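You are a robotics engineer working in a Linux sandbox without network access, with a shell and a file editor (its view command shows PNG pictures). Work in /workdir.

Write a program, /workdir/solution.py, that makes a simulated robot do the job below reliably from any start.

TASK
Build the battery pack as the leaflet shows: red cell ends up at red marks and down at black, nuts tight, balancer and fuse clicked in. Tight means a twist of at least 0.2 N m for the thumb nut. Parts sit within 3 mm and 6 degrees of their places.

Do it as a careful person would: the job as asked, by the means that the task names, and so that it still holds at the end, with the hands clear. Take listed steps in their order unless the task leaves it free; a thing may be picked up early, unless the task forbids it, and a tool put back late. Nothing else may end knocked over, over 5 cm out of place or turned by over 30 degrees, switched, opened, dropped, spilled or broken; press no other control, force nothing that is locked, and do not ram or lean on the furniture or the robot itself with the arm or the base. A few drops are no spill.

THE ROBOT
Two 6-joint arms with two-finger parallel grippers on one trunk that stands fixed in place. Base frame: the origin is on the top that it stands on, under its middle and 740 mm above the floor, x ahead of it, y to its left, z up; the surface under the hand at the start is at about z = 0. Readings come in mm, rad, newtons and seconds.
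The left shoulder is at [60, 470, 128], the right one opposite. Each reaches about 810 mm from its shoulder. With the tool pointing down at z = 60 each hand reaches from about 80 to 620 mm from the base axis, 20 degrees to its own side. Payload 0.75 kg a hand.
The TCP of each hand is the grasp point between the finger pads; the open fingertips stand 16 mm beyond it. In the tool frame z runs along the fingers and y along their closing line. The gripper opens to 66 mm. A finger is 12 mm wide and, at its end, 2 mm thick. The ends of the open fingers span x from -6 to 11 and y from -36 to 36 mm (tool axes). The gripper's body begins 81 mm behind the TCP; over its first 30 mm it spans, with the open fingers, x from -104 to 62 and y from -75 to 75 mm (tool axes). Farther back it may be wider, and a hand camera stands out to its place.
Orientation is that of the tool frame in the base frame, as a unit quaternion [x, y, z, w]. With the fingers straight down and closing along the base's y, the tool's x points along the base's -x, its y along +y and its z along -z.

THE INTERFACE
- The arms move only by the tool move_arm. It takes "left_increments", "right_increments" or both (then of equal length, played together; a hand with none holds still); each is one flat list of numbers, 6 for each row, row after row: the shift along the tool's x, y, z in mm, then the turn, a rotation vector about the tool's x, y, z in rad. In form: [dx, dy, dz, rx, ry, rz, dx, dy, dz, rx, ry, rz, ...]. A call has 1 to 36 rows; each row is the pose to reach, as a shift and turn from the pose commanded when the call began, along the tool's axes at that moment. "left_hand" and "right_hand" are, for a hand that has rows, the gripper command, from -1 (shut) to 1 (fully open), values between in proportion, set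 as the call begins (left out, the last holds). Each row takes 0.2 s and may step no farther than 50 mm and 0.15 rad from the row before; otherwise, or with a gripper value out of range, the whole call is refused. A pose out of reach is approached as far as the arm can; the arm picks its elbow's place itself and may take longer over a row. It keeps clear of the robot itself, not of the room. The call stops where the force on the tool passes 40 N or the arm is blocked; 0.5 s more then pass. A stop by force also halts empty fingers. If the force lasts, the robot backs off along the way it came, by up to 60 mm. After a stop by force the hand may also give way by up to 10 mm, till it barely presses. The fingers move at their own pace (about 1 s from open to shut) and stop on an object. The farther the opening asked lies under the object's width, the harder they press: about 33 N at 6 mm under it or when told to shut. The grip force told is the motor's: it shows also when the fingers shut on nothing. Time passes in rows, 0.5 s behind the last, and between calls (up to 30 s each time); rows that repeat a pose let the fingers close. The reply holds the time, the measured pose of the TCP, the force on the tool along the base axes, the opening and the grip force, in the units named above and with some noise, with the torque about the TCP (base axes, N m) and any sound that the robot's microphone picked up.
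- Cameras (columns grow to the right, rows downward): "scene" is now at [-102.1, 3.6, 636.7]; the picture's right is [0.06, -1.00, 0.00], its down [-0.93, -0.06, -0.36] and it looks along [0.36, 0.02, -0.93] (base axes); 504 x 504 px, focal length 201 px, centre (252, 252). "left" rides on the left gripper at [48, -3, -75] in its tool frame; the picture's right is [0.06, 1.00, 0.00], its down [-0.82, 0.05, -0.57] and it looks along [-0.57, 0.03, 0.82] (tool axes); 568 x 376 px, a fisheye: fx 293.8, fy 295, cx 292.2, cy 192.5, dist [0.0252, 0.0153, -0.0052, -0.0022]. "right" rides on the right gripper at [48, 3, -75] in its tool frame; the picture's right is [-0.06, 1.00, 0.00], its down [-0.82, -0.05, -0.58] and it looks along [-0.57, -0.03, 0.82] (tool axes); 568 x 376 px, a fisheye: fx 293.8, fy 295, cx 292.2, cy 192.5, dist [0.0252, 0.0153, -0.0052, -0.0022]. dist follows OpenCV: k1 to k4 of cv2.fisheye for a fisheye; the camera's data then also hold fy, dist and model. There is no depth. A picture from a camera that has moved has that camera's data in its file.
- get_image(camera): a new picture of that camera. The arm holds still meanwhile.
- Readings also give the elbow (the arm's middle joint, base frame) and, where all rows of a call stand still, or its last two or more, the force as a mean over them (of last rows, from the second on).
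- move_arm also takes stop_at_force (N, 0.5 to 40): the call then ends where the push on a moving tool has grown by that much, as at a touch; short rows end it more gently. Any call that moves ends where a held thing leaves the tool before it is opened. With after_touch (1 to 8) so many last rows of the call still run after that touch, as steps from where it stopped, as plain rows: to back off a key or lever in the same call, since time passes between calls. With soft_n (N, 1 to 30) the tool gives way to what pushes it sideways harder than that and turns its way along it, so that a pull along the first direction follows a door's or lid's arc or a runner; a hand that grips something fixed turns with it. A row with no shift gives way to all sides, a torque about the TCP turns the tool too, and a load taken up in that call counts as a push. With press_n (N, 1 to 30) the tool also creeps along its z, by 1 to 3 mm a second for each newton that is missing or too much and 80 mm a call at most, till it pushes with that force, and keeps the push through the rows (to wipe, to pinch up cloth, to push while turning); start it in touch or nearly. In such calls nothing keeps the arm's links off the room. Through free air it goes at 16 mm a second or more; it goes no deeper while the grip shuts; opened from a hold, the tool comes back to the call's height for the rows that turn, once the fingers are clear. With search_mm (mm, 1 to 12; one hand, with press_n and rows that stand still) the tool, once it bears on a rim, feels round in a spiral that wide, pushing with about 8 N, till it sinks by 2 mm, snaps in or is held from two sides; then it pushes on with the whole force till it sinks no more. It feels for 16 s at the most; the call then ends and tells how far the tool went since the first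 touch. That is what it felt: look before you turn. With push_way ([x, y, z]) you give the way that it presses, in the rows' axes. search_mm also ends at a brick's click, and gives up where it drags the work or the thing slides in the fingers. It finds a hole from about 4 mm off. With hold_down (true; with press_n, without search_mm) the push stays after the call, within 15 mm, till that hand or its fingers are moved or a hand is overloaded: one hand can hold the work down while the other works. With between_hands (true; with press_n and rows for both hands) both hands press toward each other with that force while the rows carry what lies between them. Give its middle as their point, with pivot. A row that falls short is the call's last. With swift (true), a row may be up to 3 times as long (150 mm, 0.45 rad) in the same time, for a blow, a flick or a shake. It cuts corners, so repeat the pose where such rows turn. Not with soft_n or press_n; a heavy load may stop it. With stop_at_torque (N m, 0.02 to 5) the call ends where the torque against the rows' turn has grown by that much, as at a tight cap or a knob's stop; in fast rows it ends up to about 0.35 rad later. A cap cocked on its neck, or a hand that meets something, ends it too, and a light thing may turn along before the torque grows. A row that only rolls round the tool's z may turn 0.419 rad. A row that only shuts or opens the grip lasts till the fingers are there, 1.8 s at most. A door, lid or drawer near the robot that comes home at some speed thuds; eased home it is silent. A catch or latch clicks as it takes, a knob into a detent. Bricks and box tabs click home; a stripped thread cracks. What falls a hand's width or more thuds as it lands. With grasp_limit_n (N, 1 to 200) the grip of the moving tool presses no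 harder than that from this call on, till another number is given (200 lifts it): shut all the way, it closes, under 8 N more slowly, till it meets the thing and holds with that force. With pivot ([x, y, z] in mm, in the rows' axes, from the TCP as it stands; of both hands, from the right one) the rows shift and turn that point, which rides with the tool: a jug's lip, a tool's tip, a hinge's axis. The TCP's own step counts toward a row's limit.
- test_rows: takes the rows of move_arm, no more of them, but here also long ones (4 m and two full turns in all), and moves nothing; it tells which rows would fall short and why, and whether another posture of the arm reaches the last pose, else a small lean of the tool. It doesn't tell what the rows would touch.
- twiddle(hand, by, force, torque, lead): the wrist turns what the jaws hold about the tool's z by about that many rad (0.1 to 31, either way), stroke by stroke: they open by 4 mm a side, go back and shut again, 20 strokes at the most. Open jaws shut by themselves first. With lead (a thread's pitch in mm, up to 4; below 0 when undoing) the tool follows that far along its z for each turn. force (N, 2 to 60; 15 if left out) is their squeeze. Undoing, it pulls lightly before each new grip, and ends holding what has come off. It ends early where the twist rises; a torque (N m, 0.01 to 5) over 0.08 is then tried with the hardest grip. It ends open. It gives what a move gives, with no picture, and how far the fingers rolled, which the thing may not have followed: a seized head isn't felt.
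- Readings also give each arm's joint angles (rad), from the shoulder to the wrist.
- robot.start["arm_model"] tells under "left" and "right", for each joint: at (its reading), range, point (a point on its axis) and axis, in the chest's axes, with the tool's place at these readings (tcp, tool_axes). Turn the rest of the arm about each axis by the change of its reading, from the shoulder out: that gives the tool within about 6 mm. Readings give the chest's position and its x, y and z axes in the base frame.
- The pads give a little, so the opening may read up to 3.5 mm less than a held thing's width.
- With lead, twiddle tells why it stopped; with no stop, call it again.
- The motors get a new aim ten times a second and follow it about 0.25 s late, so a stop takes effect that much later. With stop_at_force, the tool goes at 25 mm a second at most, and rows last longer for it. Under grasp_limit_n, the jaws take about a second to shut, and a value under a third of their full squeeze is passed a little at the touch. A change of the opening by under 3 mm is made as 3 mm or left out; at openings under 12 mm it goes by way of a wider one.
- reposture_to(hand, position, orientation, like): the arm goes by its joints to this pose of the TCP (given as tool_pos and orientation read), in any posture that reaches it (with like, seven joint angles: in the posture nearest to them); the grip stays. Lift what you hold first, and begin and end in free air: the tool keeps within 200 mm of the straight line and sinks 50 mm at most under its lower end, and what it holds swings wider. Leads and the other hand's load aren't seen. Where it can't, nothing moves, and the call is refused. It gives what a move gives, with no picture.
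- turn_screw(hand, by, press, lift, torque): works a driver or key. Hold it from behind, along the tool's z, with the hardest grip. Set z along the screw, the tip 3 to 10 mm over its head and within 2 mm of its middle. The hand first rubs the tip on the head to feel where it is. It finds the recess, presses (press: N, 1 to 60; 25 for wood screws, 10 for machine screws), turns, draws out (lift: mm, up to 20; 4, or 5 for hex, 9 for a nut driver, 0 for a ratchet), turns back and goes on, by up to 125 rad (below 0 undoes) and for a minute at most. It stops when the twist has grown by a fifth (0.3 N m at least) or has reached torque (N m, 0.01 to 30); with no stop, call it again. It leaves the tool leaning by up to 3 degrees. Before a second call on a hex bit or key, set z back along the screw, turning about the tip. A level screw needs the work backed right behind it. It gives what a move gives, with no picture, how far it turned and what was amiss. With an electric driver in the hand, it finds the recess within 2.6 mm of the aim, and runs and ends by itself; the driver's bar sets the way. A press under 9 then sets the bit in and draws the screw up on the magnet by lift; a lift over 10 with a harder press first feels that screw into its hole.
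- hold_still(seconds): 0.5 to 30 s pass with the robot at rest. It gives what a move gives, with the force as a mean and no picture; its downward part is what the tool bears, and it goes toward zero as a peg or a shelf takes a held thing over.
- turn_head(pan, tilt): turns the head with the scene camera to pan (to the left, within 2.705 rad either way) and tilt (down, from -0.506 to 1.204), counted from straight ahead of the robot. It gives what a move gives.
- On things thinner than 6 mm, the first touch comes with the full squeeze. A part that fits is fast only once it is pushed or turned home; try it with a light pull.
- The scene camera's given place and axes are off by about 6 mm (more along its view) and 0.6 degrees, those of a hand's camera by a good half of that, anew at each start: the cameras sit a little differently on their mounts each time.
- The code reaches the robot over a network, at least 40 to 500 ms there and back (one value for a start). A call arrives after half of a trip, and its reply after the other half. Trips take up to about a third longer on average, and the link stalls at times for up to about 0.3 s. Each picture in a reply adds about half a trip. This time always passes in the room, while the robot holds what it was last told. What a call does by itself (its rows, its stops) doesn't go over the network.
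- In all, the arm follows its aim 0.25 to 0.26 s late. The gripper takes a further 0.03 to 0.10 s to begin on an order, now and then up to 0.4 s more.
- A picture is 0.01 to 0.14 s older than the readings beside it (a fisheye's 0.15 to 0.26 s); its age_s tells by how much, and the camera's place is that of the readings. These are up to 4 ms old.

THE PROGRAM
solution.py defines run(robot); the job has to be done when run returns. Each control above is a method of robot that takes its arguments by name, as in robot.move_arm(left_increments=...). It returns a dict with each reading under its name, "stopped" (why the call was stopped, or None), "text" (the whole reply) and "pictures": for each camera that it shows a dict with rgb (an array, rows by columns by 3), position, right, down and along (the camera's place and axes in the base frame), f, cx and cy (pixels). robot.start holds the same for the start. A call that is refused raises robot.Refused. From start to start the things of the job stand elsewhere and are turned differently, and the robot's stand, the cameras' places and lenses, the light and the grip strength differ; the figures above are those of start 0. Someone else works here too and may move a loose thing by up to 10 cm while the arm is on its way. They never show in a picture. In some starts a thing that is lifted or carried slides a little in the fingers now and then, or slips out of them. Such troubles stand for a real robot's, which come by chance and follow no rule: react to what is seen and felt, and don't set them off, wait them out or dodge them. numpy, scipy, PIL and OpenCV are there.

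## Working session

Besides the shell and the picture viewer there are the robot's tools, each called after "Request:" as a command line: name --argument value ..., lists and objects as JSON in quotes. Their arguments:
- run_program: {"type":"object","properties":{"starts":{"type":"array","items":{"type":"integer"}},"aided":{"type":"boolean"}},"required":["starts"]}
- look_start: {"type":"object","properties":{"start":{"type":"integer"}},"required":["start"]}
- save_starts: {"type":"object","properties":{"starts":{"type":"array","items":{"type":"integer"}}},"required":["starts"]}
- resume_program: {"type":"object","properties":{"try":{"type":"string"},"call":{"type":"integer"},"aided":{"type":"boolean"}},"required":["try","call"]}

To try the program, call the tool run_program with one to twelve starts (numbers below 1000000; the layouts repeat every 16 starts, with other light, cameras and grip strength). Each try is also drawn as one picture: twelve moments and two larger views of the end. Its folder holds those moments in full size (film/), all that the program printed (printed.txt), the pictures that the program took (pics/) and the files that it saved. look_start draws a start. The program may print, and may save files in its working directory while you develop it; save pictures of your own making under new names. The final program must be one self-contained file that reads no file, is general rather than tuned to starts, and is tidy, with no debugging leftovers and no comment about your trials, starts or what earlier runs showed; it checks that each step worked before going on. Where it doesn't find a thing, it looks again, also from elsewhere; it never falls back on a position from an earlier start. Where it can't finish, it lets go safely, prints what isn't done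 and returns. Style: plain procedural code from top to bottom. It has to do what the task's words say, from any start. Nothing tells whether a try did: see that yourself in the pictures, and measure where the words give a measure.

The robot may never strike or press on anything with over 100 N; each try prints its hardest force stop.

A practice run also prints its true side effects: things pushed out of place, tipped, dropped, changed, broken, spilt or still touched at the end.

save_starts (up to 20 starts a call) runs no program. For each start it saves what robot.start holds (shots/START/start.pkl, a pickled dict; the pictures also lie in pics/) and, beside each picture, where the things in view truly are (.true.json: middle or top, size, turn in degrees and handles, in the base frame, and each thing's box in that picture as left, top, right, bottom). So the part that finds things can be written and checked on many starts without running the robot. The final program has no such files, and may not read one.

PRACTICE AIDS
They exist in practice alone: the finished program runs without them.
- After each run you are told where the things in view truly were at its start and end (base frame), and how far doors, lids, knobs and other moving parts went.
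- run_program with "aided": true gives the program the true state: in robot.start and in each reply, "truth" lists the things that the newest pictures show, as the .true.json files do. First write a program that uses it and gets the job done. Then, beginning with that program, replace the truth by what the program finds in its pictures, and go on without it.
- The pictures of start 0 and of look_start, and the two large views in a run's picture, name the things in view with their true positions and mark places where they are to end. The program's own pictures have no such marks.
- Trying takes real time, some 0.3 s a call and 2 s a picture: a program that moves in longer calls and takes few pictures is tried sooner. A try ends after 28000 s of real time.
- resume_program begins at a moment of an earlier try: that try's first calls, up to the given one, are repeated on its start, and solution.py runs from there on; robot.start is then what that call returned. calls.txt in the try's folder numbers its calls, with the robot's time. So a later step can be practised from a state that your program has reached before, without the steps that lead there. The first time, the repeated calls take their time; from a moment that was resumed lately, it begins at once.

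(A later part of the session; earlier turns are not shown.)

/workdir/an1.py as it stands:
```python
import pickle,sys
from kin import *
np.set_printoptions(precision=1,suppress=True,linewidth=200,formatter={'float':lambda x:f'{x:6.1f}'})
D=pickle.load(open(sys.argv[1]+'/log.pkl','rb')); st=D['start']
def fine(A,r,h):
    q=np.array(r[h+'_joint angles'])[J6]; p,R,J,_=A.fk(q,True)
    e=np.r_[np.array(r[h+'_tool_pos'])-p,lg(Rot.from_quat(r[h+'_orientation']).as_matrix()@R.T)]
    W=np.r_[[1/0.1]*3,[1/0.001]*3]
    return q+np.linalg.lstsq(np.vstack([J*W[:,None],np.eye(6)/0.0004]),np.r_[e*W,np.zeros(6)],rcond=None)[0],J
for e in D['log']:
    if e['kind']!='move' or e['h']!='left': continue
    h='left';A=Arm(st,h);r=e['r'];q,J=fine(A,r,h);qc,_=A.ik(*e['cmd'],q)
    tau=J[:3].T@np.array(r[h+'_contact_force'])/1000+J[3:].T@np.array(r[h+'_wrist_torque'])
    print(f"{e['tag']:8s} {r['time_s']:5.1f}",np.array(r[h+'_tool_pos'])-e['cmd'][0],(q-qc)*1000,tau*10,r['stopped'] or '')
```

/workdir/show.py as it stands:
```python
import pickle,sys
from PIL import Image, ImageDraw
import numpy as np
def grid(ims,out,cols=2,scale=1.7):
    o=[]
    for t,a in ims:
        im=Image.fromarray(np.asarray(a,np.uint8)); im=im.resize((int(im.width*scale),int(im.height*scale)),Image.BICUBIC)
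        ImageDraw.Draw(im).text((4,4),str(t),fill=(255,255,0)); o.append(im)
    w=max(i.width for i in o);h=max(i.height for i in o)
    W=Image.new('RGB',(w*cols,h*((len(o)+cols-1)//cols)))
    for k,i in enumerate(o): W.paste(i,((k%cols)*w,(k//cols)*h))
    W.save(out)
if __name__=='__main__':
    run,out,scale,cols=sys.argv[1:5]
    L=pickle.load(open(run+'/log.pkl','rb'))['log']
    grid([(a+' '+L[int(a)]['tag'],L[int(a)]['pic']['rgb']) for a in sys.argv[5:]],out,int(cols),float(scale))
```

```bash
cd /workdir; python3 an1.py runs/005_start3
```

```text
           5.3 [   1.8    2.1    0.4] [  -4.3    1.4   -3.0   -3.0   11.2    3.4] [  -4.0   12.0   33.7   -0.5   20.7    1.0] 
hold0.5    6.5 [   1.9    1.9    0.5] [  -4.2    1.4   -3.3   -3.2   10.8    3.2] [  -2.6    8.3   30.9   -0.4   20.7    1.1] 
hold0.5    7.6 [   1.9    1.7    0.6] [  -4.2    1.9   -4.7   -3.0   11.0    3.2] [  -0.3   10.5   29.8    1.0   18.1    1.2] 
hold0.5    8.7 [   1.9    1.6    0.6] [  -3.5    1.9   -4.8   -3.5   10.9    3.3] [   1.3    5.5   26.3    1.6   18.6    1.1] 
hold0.5    9.8 [   1.9    1.5    0.8] [  -3.4    1.8   -5.1   -3.5   10.8    3.3] [  -2.0    4.1   24.5    0.0   17.7    1.2] 
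hold3     13.5 [   1.9    1.1    0.9] [  -3.2    2.7   -6.9   -3.6   10.9    3.4] [  -2.2    3.5   20.6   -0.0   15.1    1.2] 
hold3     17.1 [   1.8    0.9    1.0] [  -2.9    3.2   -8.2   -3.4   11.1    3.0] [  -0.0    0.3   15.9    1.2   12.5    1.2] 
zero1     17.9 [   1.8    0.8    1.0] [  -2.8    3.3   -8.3   -3.3   11.0    3.0] [  -1.1   -1.6   12.1    0.1   10.8    1.1] 
zero1     18.8 [   1.8    0.7    1.0] [  -2.8    3.3   -8.4   -3.3   10.9    3.0] [  -0.6    2.0   14.2    0.7   10.5    1.3] 
zero1     19.6 [   1.8    0.7    1.0] [  -2.8    3.3   -8.4   -3.3   10.9    3.0] [  -4.3   -0.3   14.3   -0.9   12.1    0.9] 
zero1     20.4 [   1.8    0.6    1.0] [  -2.8    3.4   -8.5   -3.3   10.8    3.0] [  -0.0    4.6   17.2    0.7   11.7    1.0] 
zero1     21.3 [   1.8    0.6    1.0] [  -2.8    3.4   -8.5   -3.3   10.8    3.0] [  -4.5    1.6   14.7   -1.2   11.6    1.2] 
zero1     22.1 [   1.8    0.5    1.0] [  -2.7    4.4   -9.7   -3.4   11.0    3.1] [  -0.1   -0.3   10.2    0.6    8.7    0.9] 
zero1     23.0 [   1.8    0.5    1.0] [  -2.2    4.2   -9.2   -4.9    9.7    3.1] [  -5.6    2.3   13.7   -2.2   10.0    1.2] 
zero1     23.8 [   1.8    0.4    1.0] [  -2.1    4.2   -9.3   -4.9    9.6    3.1] [  -2.0    0.3   13.5    0.4   11.0    1.0] 
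zero1     24.6 [   1.8    0.4    1.0] [  -2.1    4.2   -9.3   -4.9    9.6    3.1] [   1.4    0.4   11.3    1.5    9.1    0.8] 
zero1     25.5 [   1.8    0.3    0.9] [  -2.1    4.4   -9.4   -4.9    9.4    3.1] [  -1.1   -2.1    8.1   -0.0    8.0    1.0] 
zero8     27.7 [   1.7    0.2    0.8] [  -2.0    4.6   -9.4   -4.7    9.3    1.4] [  -1.6    0.8    8.0   -0.1    6.1    0.9] 
zero8     30.0 [   1.7    0.1    0.8] [  -1.8    4.7   -9.5   -4.8    9.2    1.2] [  -3.8    4.3    8.6   -1.6    4.6    0.5] 
zero8     32.2 [   1.7    0.1    0.7] [  -1.2    4.8   -9.4   -5.3    9.2    1.3] [  -1.3    2.5   11.2   -0.1    7.5    0.7] 
zero8     34.5 [   1.7    0.0    0.7] [  -1.1    4.9   -9.5   -5.3    9.1    1.3] [   2.2    2.4    5.8    1.3    3.7    0.5] 
zero8     36.7 [   1.7   -0.1    0.6] [  -1.1    5.8  -10.0   -5.2    9.2    1.3] [   1.2   -1.8    5.0    1.2    4.9    0.6] 
zero8     39.0 [   1.7   -0.1    0.6] [  -1.1    6.3  -11.1   -5.2    9.7    1.3] [   1.0   -3.0    2.5    1.3    3.7    0.8] 
hold1     40.6 [   1.7   -0.2    0.5] [  -1.0    6.5  -11.1   -5.2    9.5    1.3] [   1.0    1.7    5.4    0.8    3.5    0.7] 
hold1     42.2 [   1.6   -0.2    0.5] [  -0.9    6.5  -11.1   -5.1    9.5    1.3] [   2.7    1.8    6.3    1.6    4.1    0.8] 
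step0+1   43.1 [   0.7   -0.6    0.4] [   1.3    5.5   -9.3   -5.1    7.2    3.5] [   3.0   -7.6   -6.7    2.1   -0.4    1.3] 
step0+1   43.9 [  -0.2   -0.7    0.4] [   3.4    3.9   -6.7   -5.2    6.0    2.7] [   4.6  -12.8  -14.1    2.8   -3.5    1.0] 
step0+1   44.7 [  -1.2   -0.7    0.3] [   5.6    2.9   -4.9   -5.2    5.4    4.9] [   6.0   -2.4   -4.1    3.8   -2.6    1.7] 
step0+1   45.6 [  -2.2   -0.4    0.3] [   7.6    1.7   -3.3   -5.2    6.6    5.1] [   4.6    5.2   21.7    2.5   13.4    1.0] 
step0+1   46.4 [  -2.5   -0.1    0.3] [   7.3    1.0   -2.6   -4.6    6.6    5.2] [   3.9   -1.5    8.9    2.3    8.8    1.4] 
step0+1   47.2 [  -3.1   -0.1    0.1] [   8.9    0.1   -0.8   -4.9    5.8    6.3] [   3.7    6.8   24.9    2.5   16.0    1.2] 
step0+1   48.1 [  -2.0    0.5   -0.3] [   6.0    0.3    0.6   -4.9    5.5    4.4] [  -0.2   13.1   37.7    0.6   21.8    1.3] 
step0+1   49.0 [  -2.3    0.6   -0.3] [   6.4   -0.3    1.2   -4.8    5.3    3.8] [   4.2   10.4   31.2    2.7   18.4    1.1] 
step0+1   49.8 [  -2.5    0.5   -0.5] [   7.2    0.8    0.4   -5.0    6.4    3.9] [   5.1    7.2   32.3    3.2   21.0    1.3] 
step0-1   50.6 [  -0.8    0.3   -0.4] [   4.1    2.5   -2.5   -5.3    6.7    1.6] [  -0.1    3.2   15.4    0.4   10.5    0.7] 
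step0-1   51.5 [   0.3    0.2   -0.4] [   1.9    3.9   -4.4   -5.4    7.1   -0.6] [  -1.0   -5.5   -5.3   -0.2   -0.5    0.2] 
step0-1   52.3 [   1.3    0.1   -0.5] [  -0.3    5.0   -5.8   -5.3    6.2   -2.6] [  -0.4   -7.7  -10.6   -0.5   -3.7   -0.8] 
step0-1   53.1 [   2.3    0.1   -0.6] [  -2.4    6.4   -7.4   -5.4    6.7   -4.9] [   0.7   -4.8  -10.1   -0.1   -4.3   -0.8] 
step0-1   54.0 [   3.3    0.0   -0.6] [  -4.5    7.7   -9.3   -5.3    7.1   -6.9] [  -0.5   -7.7  -15.8   -1.0   -7.6   -1.6] 
step0-1   54.8 [   4.0   -0.1   -0.7] [  -6.2    9.6  -11.5   -5.1    7.7   -7.3] [  -1.4   -7.2  -17.6   -1.2   -9.0   -1.1] 
step0-1   55.6 [   3.4   -0.5   -0.8] [  -4.9   10.6  -12.4   -5.0    8.4   -6.4] [  -2.8   -5.5  -12.4   -1.4   -7.8   -0.9] 
step0-1   56.5 [   3.3   -0.6   -1.4] [  -4.0   11.6  -12.8   -5.5    8.7   -4.7] [  -1.8   -6.3  -23.7   -1.4  -15.1   -1.1] 
step0-1   57.3 [   4.1   -0.3   -1.9] [  -6.1   11.9  -11.1   -5.5    7.4   -6.7] [  -2.6   -6.9  -23.7   -1.2  -14.1   -0.9] 
step1+1   58.2 [   3.7   -0.6   -4.1] [  -5.2   15.5   -9.0   -5.2    5.8   -5.9] [   0.9   -3.7  -28.6    0.0  -19.6   -1.0] 
step1+1   59.0 [   3.7   -1.2   -4.7] [  -4.7   19.0  -11.9   -5.2    7.3   -5.2] [  -3.8   -3.4  -31.4   -2.0  -22.3   -1.1] 
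step1+1   59.8 [   3.5   -1.8   -5.1] [  -3.7   21.8  -14.4   -5.4    8.5   -4.6] [  -0.3    0.3  -33.6   -0.9  -26.7   -1.4] 
step1+1   60.7 [   2.9   -1.5   -6.1] [  -2.7   21.6  -10.4   -5.3    6.4   -3.8] [  -6.0   -3.0  -33.4   -3.5  -23.6   -1.1] 
step1+1   61.5 [   2.6   -1.5   -5.2] [  -2.0   20.8  -12.1   -5.3    8.1   -3.1] [  -1.7   -5.1  -33.4   -1.2  -22.8   -1.3] 
step1+1   62.4 [   1.7   -0.9   -6.0] [  -0.8   17.9   -5.4   -5.1    4.5   -2.2] [  -3.4   -0.7  -35.2   -2.1  -26.1   -0.8] 
step1+1   63.2 [   1.5   -1.0   -5.8] [  -0.2   18.4   -6.9   -5.2    6.0   -1.5] [  -2.9   -0.5  -31.6   -1.7  -23.4   -0.4] 
step1+1   64.0 [   0.9   -0.7   -5.5] [   0.8   16.1   -4.6   -5.1    5.4   -0.7] [  -1.5   -1.4  -32.8   -1.0  -23.7   -0.5] 
step1+1   64.9 [   0.8   -1.5   -5.4] [   1.6   18.3   -7.9   -5.1    6.5    0.1] [  -2.8   -5.9  -36.1   -0.9  -24.0    0.4] 
step1-1   65.7 [   0.9   -0.6   -5.4] [   0.7   14.8   -3.1   -5.1    4.0   -0.7] [   4.0    0.7  -25.7    2.3  -19.6    0.2] 
step1-1   66.6 [   0.8    0.6   -5.3] [   0.0   11.4    1.7   -5.1    3.8   -1.5] [  -3.0   12.0    3.2   -1.7   -4.7   -0.9] 
step1-1   67.4 [   0.9    1.9   -5.2] [  -1.0    7.9    6.2   -5.2    4.1   -2.3] [  -0.5   10.3   15.3   -0.2    5.4   -0.4] 
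step1-1   68.2 [   1.1    2.1   -2.9] [  -1.7    4.9    2.6   -5.0    6.9   -3.0] [   1.8   12.5   25.8    1.3   12.7   -0.6] 
step1-1   69.1 [   1.4    2.2   -1.4] [  -2.4    1.6    2.3   -5.1    6.3   -3.9] [  -1.8    9.9   28.2   -1.1   16.0   -0.9] 
step1-1   69.9 [   1.6    3.0   -0.6] [  -3.0   -2.2    5.2   -5.6    5.1   -4.5] [  -0.7    2.2   25.4   -0.6   18.2   -1.1] 
step1-1   70.8 [   1.5    3.1    0.2] [  -3.2   -4.1    5.1   -5.1    5.4   -5.2] [   0.3   12.6   36.6   -0.2   20.8   -1.0] 
step1-1   71.6 [   1.8    3.5    0.2] [  -4.1   -5.3    6.7   -5.2    5.5   -6.0] [  -2.7    9.8   32.6   -1.9   19.2   -1.3] 
step1-1   72.5 [   1.9    3.0    0.3] [  -4.3   -3.8    4.4   -4.9    5.9   -5.6] [  -3.8    9.9   33.3   -2.2   20.0   -1.1] 
step2+1   73.3 [   2.2    2.6    0.4] [  -4.5   -2.2    1.9   -5.1    6.1   -3.8] [  -5.2    8.7   31.7   -2.7   19.2   -0.8] 
step2+1   74.2 [   2.2    2.4   -0.5] [  -4.4   -1.9    4.4   -5.0    2.8   -3.8] [   1.0    5.0   28.9    0.4   19.4   -0.8] 
step2+1   75.1 [   2.0    2.8   -1.2] [  -3.6   -2.1    7.1   -5.7    2.9   -3.7] [  -4.5    9.0   33.0   -2.7   20.2   -1.5] 
step2+1   75.9 [   1.7    2.4    0.0] [  -3.0   -2.3    3.5   -5.2    4.8   -3.7] [  -4.3   11.4   35.3   -2.4   20.9   -1.2] 
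step2+1   76.8 [   1.7    2.3   -0.8] [  -3.0   -1.7    5.0   -5.2    3.3   -3.7] [  -0.9    8.5   31.5   -1.0   19.9   -1.1] 
step2+1   77.6 [   1.7    1.9   -1.2] [  -2.7    0.9    3.1   -5.3    3.5   -3.6] [  -3.3    8.4   33.4   -1.6   21.2   -1.0] 
step2+1   78.4 [   1.7    1.8   -2.2] [  -2.7    1.7    4.9   -5.3    1.9   -3.6] [  -1.6    9.1   32.8   -1.2   20.4   -1.2] 
step2+1   79.3 [   1.5    2.1   -2.1] [  -2.5    1.4    5.0   -5.2    3.3   -3.6] [  -1.8    7.9   30.6   -1.1   19.2   -1.1] 
step2+1   80.1 [   1.4    2.3   -2.7] [  -2.5    1.5    6.9   -5.0    2.3   -3.6] [  -3.6   14.1   30.2   -2.0   15.1   -1.1] 
step2-1   81.0 [   1.7    1.8   -0.8] [  -2.7    1.3    1.0   -5.3    5.6   -3.6] [  -2.8    6.0   27.3   -1.5   19.3   -0.8] 
step2-1   81.8 [   1.5    1.0    0.1] [  -2.0    1.7   -2.7   -5.0    6.5   -3.5] [  -4.4   -5.9    6.5   -2.2    9.1   -0.9] 
step2-1   82.6 [   1.6    0.5    1.1] [  -1.9    2.2   -7.0   -4.9    7.4   -3.5] [  -1.0   -2.3    7.9   -0.6    8.3   -0.8] 
step2-1   83.5 [   1.9    0.0    2.1] [  -2.0    1.5   -9.0   -5.0    6.7   -3.8] [  -0.3   -9.7   -8.1   -0.6   -0.0   -0.9] 
step2-1   84.3 [   2.0   -0.3    2.0] [  -2.0    2.3  -10.1   -5.0    6.8   -3.8] [  -5.0  -12.5  -13.8   -2.6   -3.3   -0.9] 
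step2-1   85.2 [   1.6   -0.5    2.0] [  -0.7    2.2  -10.2   -5.2    6.2   -1.8] [  -3.1  -14.1  -16.0   -2.1   -4.0   -0.8] 
step2-1   86.0 [   2.0   -0.7    2.6] [  -1.1    2.0  -11.0   -5.5    6.1   -1.9] [  -3.6  -12.4  -13.9   -2.1   -3.5   -0.8] 
step2-1   86.9 [   2.1   -1.1    3.3] [  -1.0    2.3  -14.1   -5.6    7.4   -1.9] [   0.0  -11.1  -12.8   -0.2   -3.5   -0.5] 
step2-1   87.7 [   2.2   -0.6    2.6] [  -1.4    3.1  -13.5   -5.6    8.8   -1.9] [   1.4  -13.6  -14.2    0.1   -3.1   -0.6] 
ramp-1    91.4 [   1.9   -0.2    3.9] [  -1.3   -1.8  -10.4   -5.3    7.6   -1.8] [  -1.3  -15.6  -13.4   -1.0   -1.4   -0.7] 
ramp+1    95.0 [   0.8    1.6   -4.0] [  -0.6    6.1    4.8   -5.0    2.8   -1.8] [  -0.5   11.6   28.7   -0.4   15.2   -0.6] 
ramp-1    98.7 [   1.6   -0.8    4.3] [  -0.6    0.4  -15.0   -5.2   10.9   -1.7] [  -0.0  -13.0  -11.4   -0.3   -0.6   -1.0] 
ramp+1   102.3 [   0.7    1.3   -3.8] [  -0.3    6.0    4.4   -4.9    2.6   -1.8] [  -1.7   14.8   28.6   -1.3   14.0   -0.5] 
ramp-1   105.9 [   1.4   -0.8    3.4] [  -0.2    0.2  -11.8   -5.2    8.1   -1.7] [  -2.6  -13.3  -14.2   -1.0   -3.2   -0.7] 
ramp+1   109.6 [   0.8    0.9   -4.3] [   0.5    7.8    2.7   -5.7    3.8   -1.7] [   0.3   10.6   27.6    0.1   15.4   -0.5] 
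ramp-1   113.4 [   1.2   -0.3    1.6] [   0.4    0.7   -6.6   -5.5    5.2   -1.6] [  -2.7  -14.3  -17.6   -1.4   -5.0   -0.5] 
ramp+1   117.0 [   0.3    1.5   -5.3] [   0.9    7.8    7.0   -5.5    2.3   -1.6] [  -1.9   16.3   25.5   -1.1   10.6   -0.6] 
rampf-1  120.7 [   1.5   -1.4    3.1] [   0.5    1.9  -13.1   -5.4    5.9   -1.6] [  -0.3  -13.7  -10.4   -0.5   -0.1   -0.4] 
rampf+1  124.3 [   0.0    1.4   -5.0] [   1.3    8.4    4.7   -5.2    4.6   -1.7] [  -0.2   11.0   22.1    0.3   10.6    0.1] 
rampf-1  128.0 [   1.2   -1.3    3.9] [   0.9    1.9  -15.6   -5.3   10.6   -1.5] [  -1.2  -12.9  -14.7   -0.6   -3.9   -0.4] 
rampf+1  131.7 [   0.2    1.1   -5.6] [   1.2    8.7    6.2   -5.2    1.0   -1.6] [  -0.8   14.9   26.1   -0.1   11.8   -0.0] 
rampf-1  135.3 [   1.3   -1.6    2.6] [   1.0    2.3  -11.9   -5.4    5.4    0.2] [  -0.8  -12.5  -12.4   -0.9   -2.4   -0.5] 
rampf+1  139.0 [   0.5    0.2   -3.2] [   1.2    9.3   -2.7   -5.2    6.2   -1.7] [  -1.7   11.7   27.4   -0.6   14.7   -0.2] 
```

```bash
cd /workdir; cat > rect.py <<'EOF'
# dev: PnP on the base from hand-picked features, then rectified views with a mm grid
import pickle, cv2, numpy as np
from kin import *
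def proj(pic,X):
    r=np.hypot(X[:,0],X[:,1])+1e-9; t=np.arctan2(r,X[:,2]); k=pic['dist']; t2=t*t
    td=t*(1+t2*(k[0]+t2*(k[1]+t2*(k[2]+t2*k[3]))))
    return np.c_[pic['f']*td*X[:,0]/r+pic['cx'],pic['fy']*td*X[:,1]/r+pic['cy']]
def campose(pic): return np.array(pic['position'],float),Rot.from_matrix(np.array([pic['right'],pic['down'],pic['along']]).T).as_matrix()
if __name__=='__main__':
    L=pickle.load(open('runs/004_start0/log.pkl','rb'))['log']
    from show import grid
    out=[]
    B=Rot.from_euler('z',2,degrees=True).as_matrix(); c=np.array([205,45,0.])
    for i in (3,48,54,62,98,100):
        pic=L[i]['pic']; p,R=campose(pic); im=cv2.resize(pic['rgb'],None,fx=1.7,fy=1.7,interpolation=cv2.INTER_CUBIC)
        P=np.array([[x,y,8] for x in(-55,55) for y in np.linspace(-130,130,40)]+[[x,y,8] for y in(-130,130) for x in np.linspace(-55,55,20)])
        for u in proj(pic,(P@B.T+c-p)@R): cv2.circle(im,tuple(int(a*1.7) for a in u),1,(0,255,0),-1)
        out.append((i,im))
    grid(out,'v/a.png',2,1)
EOF
python3 rect.py
```

```text
(no output)
```

View /workdir/v/a.png

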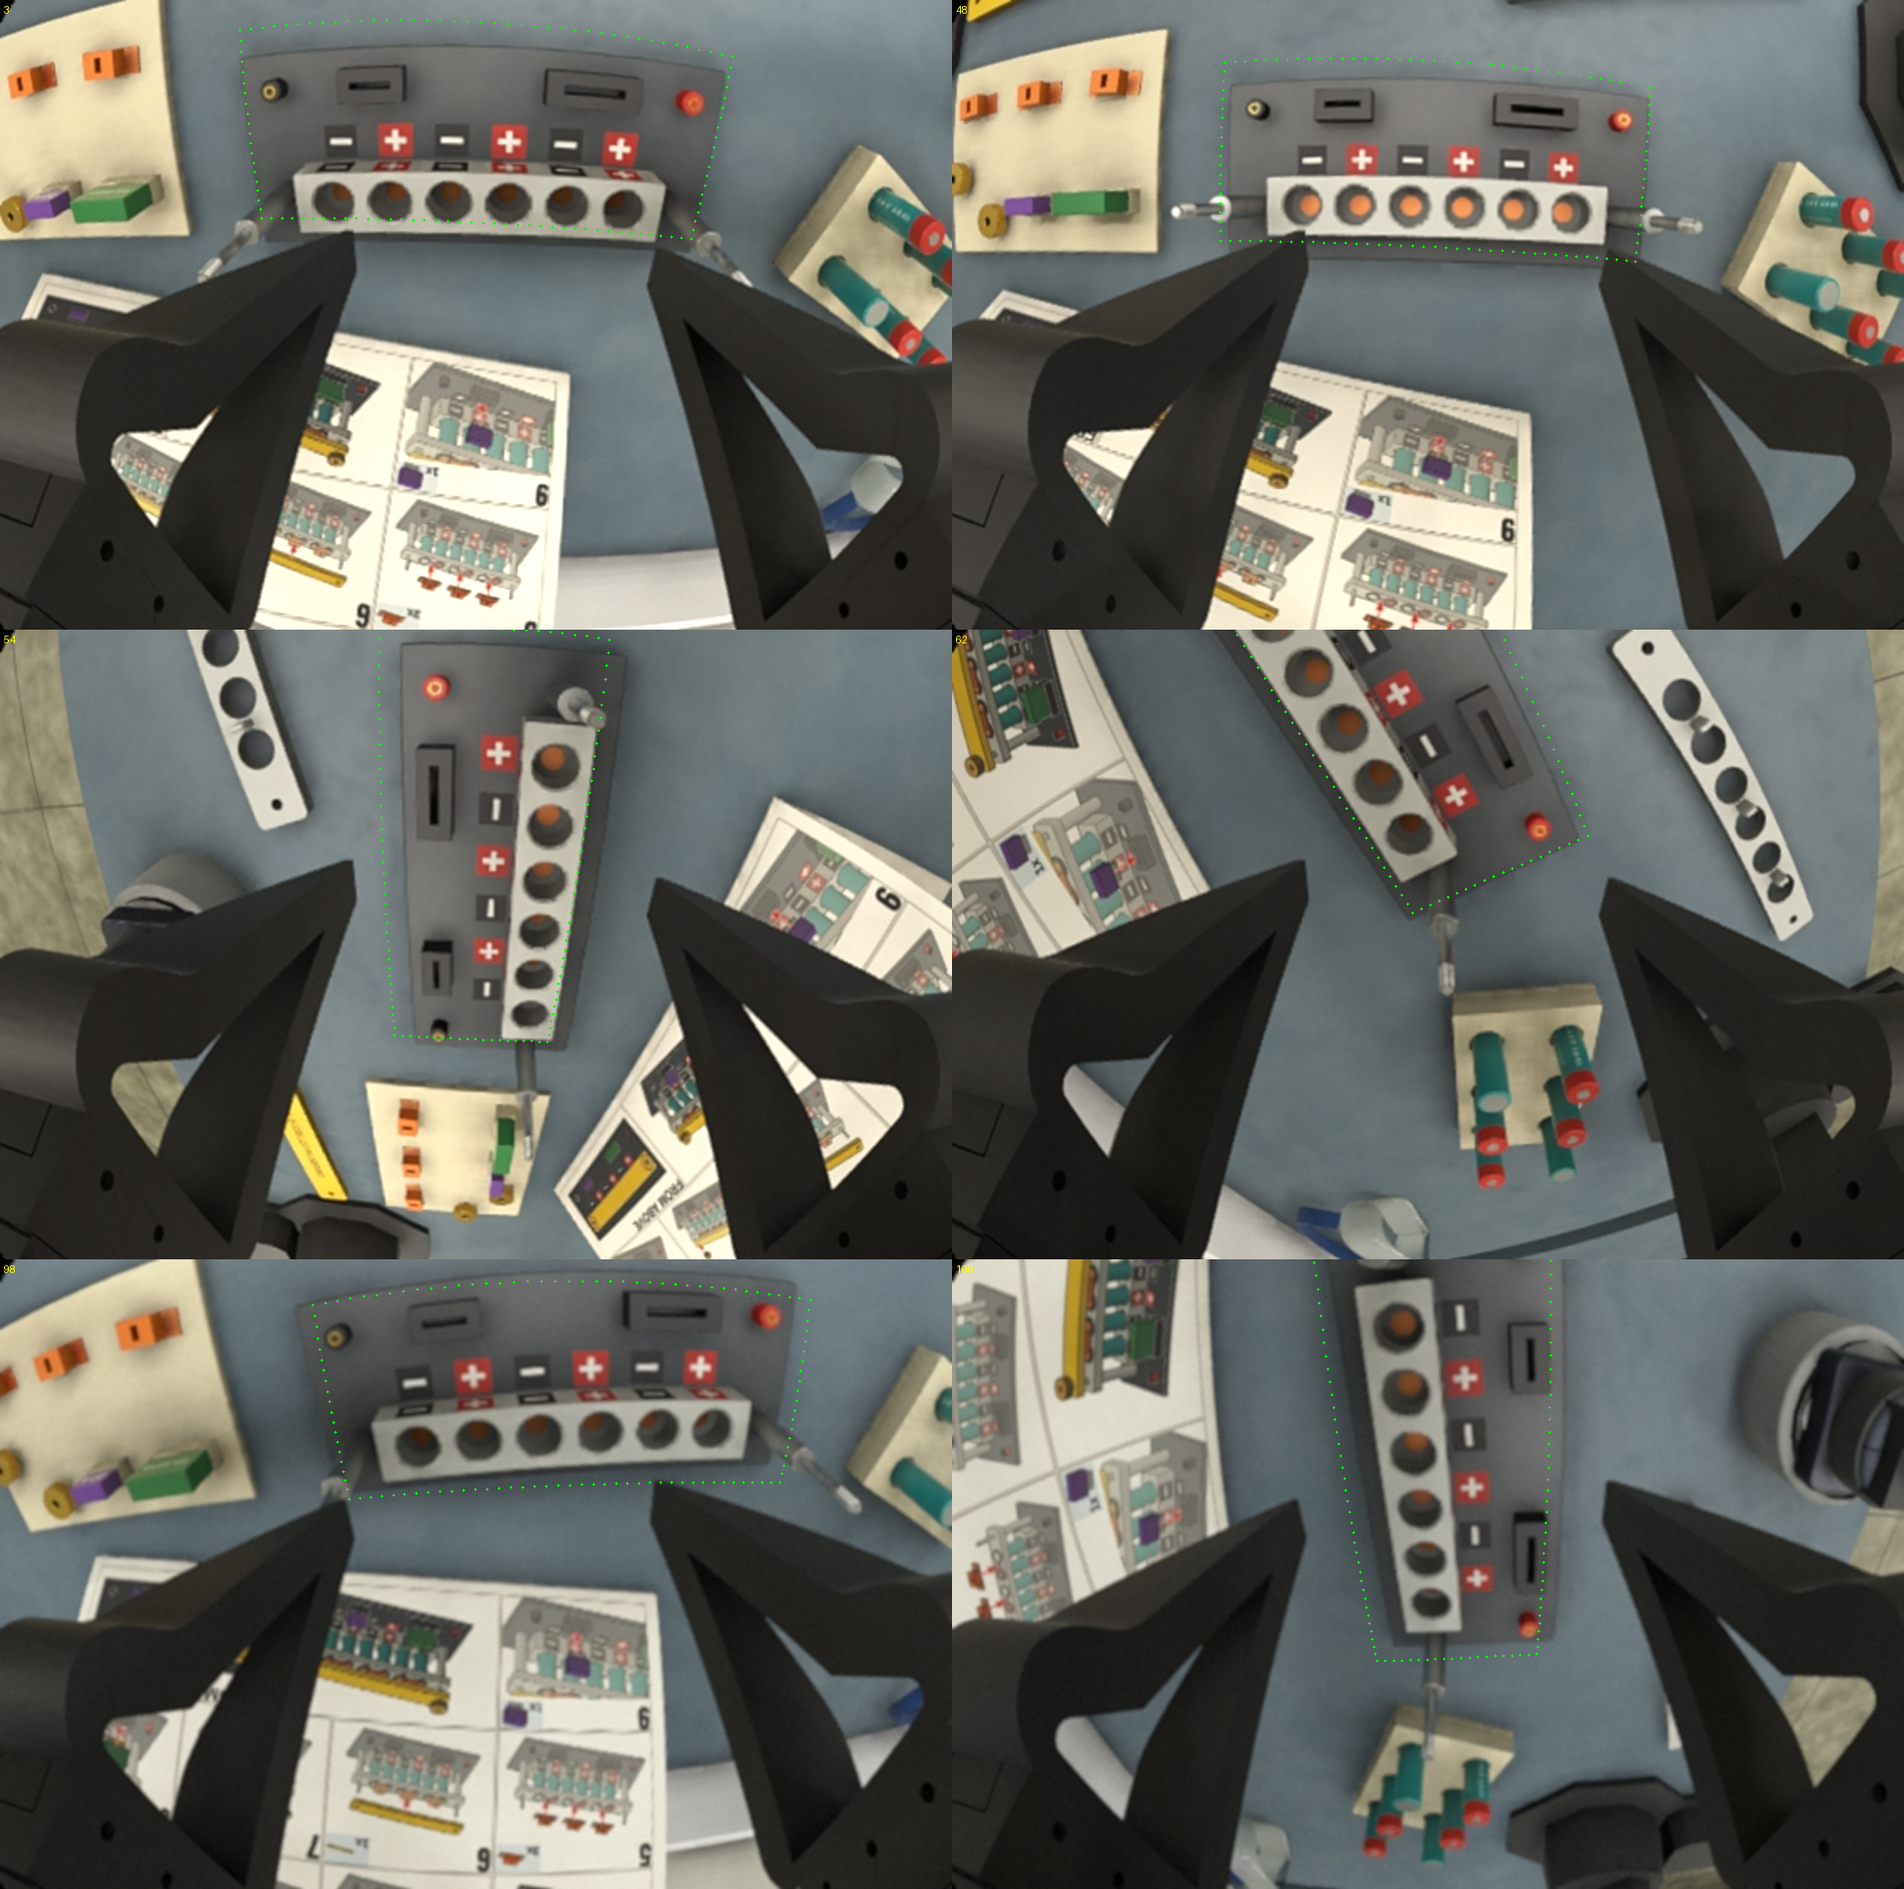

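```bash
cd /workdir; cat > ba0.py <<'EOF'
import pickle
from rect import *
from scipy.optimize import least_squares
np.set_printoptions(precision=1,suppress=True,linewidth=170)
L=pickle.load(open('runs/004_start0/log.pkl','rb'))['log']
O={3:((0,0),dict(FL=(741,73),FR=(247,59),m1=(629,151),m2=(573,146),m3=(516,144),m4=(458,142),m5=(401,142),m6=(345,144),h1=(632,212),h2=(575,207),h3=(516,206),h4=(456,204),h5=(395,204),h6=(337,204),bFR=(299,178),bFL=(675,188),bBL=(668,245),bBR=(305,235),fs=(374,88),bs=(604,93),red=(704,104),blk=(274,93),sR=(249,234),tR=(207,279),sL=(721,245))),
48:((966,0),dict(FL=(1675,99),FR=(1249,87),m1=(1586,170),m2=(1536,166),m3=(1485,164),m4=(1433,162),m5=(1382,162),m6=(1331,162),h1=(1593,216),h2=(1540,213),h3=(1486,210),h4=(1431,208),h5=(1375,208),h6=(1321,208),bFR=(1286,181),bFL=(1630,191),bBL=(1628,247),bBR=(1287,238),fs=(1362,105),bs=(1559,112),red=(1647,122),blk=(1274,110),sR=(1238,211),tR=(1194,215),sL=(1680,224),tL=(1722,230))),
54:((0,639),dict(FL=(407,653),BL=(636,666),FR=(422,1060),BR=(575,1064),m1=(505,764),m2=(503,821),m3=(500,873),m4=(498,921),m5=(496,965),m6=(493,1003),h1=(563,778),h2=(558,839),h3=(552,895),h4=(547,945),h5=(542,990),h6=(538,1029),bFL=(533,731),bFR=(509,1053),bBR=(561,1055),bs=(440,806),fs=(443,990),red=(441,697),blk=(445,1050),sL=(583,714),tL=(602,729),sR=(535,1113),tR=(536,1170))),
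98:((0,1278),dict(FR=(301,1327),FL=(806,1302),m1=(710,1387),m2=(657,1387),m3=(599,1388),m4=(540,1391),m5=(480,1396),m6=(421,1403),h1=(721,1450),h2=(667,1450),h3=(609,1452),h4=(547,1457),h5=(485,1462),h6=(423,1467),bFR=(378,1444),bFL=(761,1421),bBL=(753,1479),bBR=(390,1503),fs=(450,1340),bs=(686,1332),red=(781,1336),blk=(340,1358),sL=(816,1481),tL=(868,1529)))}
names=sorted({k for o in O.values() for k in o[1]})
fixed=dict(FL=(-55,130,8),FR=(-55,-130,8),BL=(55,130,8),BR=(55,-130,8))
free=[n for n in names if n not in fixed]
B=Rot.from_euler('z',2,degrees=True).as_matrix(); c=np.array([205,45,0.])
def res(x):
    P=dict(fixed); P.update({n:x[24+3*i:27+3*i] for i,n in enumerate(free)}); out=[]
    for j,(i,(o,d)) in enumerate(O.items()):
        pic=L[i]['pic'];p,R=campose(pic);p=p+x[6*j:6*j+3];R=rv(x[6*j+3:6*j+6]/200)@R
        out.append((proj(pic,(np.array([P[n] for n in d])@B.T+c-p)@R)-(np.array(list(d.values()))-o)/1.7).ravel())
    out.append(x[:24]*0.01); out.append(np.array([P[f'm{i}'][2]-8 for i in range(1,7)]))
    return np.concatenate(out)
s=least_squares(res,np.r_[np.zeros(24),np.tile([0,0,20.],len(free))])
print(np.std(s.fun),s.x[:24].reshape(4,6))
for i,n in enumerate(free): print(n,s.x[24+3*i:27+3*i],end='; ')
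EOF
python3 ba0.py; python3 -c "
import pickle,cv2,numpy as np
from show import grid
L=pickle.load(open('runs/004_start0/log.pkl','rb'))['log']
P=pickle.load(open('runs/003_start0/log.pkl','rb'))
T={n:list(r['pictures'].values())[0]['rgb'] for n,r,_ in P}
grid([('post',L[68]['pic']['rgb'][256:376,270:390]),('post',L[54]['pic']['rgb'][10:130,290:410]),('post',L[56]['pic']['rgb'][140:260,260:380]),('post',L[64]['pic']['rgb'][100:220,200:320]),('cells2',T['cells2'][110:230,0:120]),('peg',L[72]['pic']['rgb'][170:290,230:350]),('peg',L[74]['pic']['rgb'][0:120,320:440]),('link',T['tray3'][80:200,310:430]),('nut',T['tray4'][80:200,170:290]),('bal',T['tray3'][210:330,310:430]),('fuse',T['tray3'][210:330,210:330]),('link',T['tray2'][0:120,140:260])],'v/a.png',4,4)
"
```

```text
0.3447477792032389 [[ -8.    3.5   1.4  -1.8   3.3  -5.7]
 [ -6.9   1.6   6.   -3.7   1.5  -5.2]
 [ -6.3   6.9   2.1   0.7   3.   -4. ]
 [-13.9   3.5  -1.    4.  -13.5  -5.3]]
bBL [37.4 95.7 33.5]; bBR [ 37.8 -96.8  32.6]; bFL [ 5.8 95.4 31.2]; bFR [  5.5 -96.3  32.6]; blk [ -36.9 -110.    18.5]; bs [-36.6  55.   20.3]; fs [-37.  -56.4  21.6]; h1 [21.2 74.4 31.3]; h2 [21.1 44.4 31.1]; h3 [20.9 14.5 32.1]; h4 [ 21.  -15.7  32. ]; h5 [ 21.2 -46.3  31.8]; h6 [ 21.3 -77.2  30.5]; m1 [-5.4 74.9  8. ]; m2 [-5.4 44.6  8.1]; m3 [-5.3 14.3  7.9]; m4 [ -5.5 -16.    7.9]; m5 [ -5.4 -46.2   8. ]; m6 [ -5.5 -76.7   8. ]; red [-36.7 108.6  18.2]; sL [ 20.6 108.7  70. ]; sR [  20.5 -109.7   69.6]; tL [ 20.  108.5 114.1]; tR [  20.3 -110.6  110.9]; 
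```

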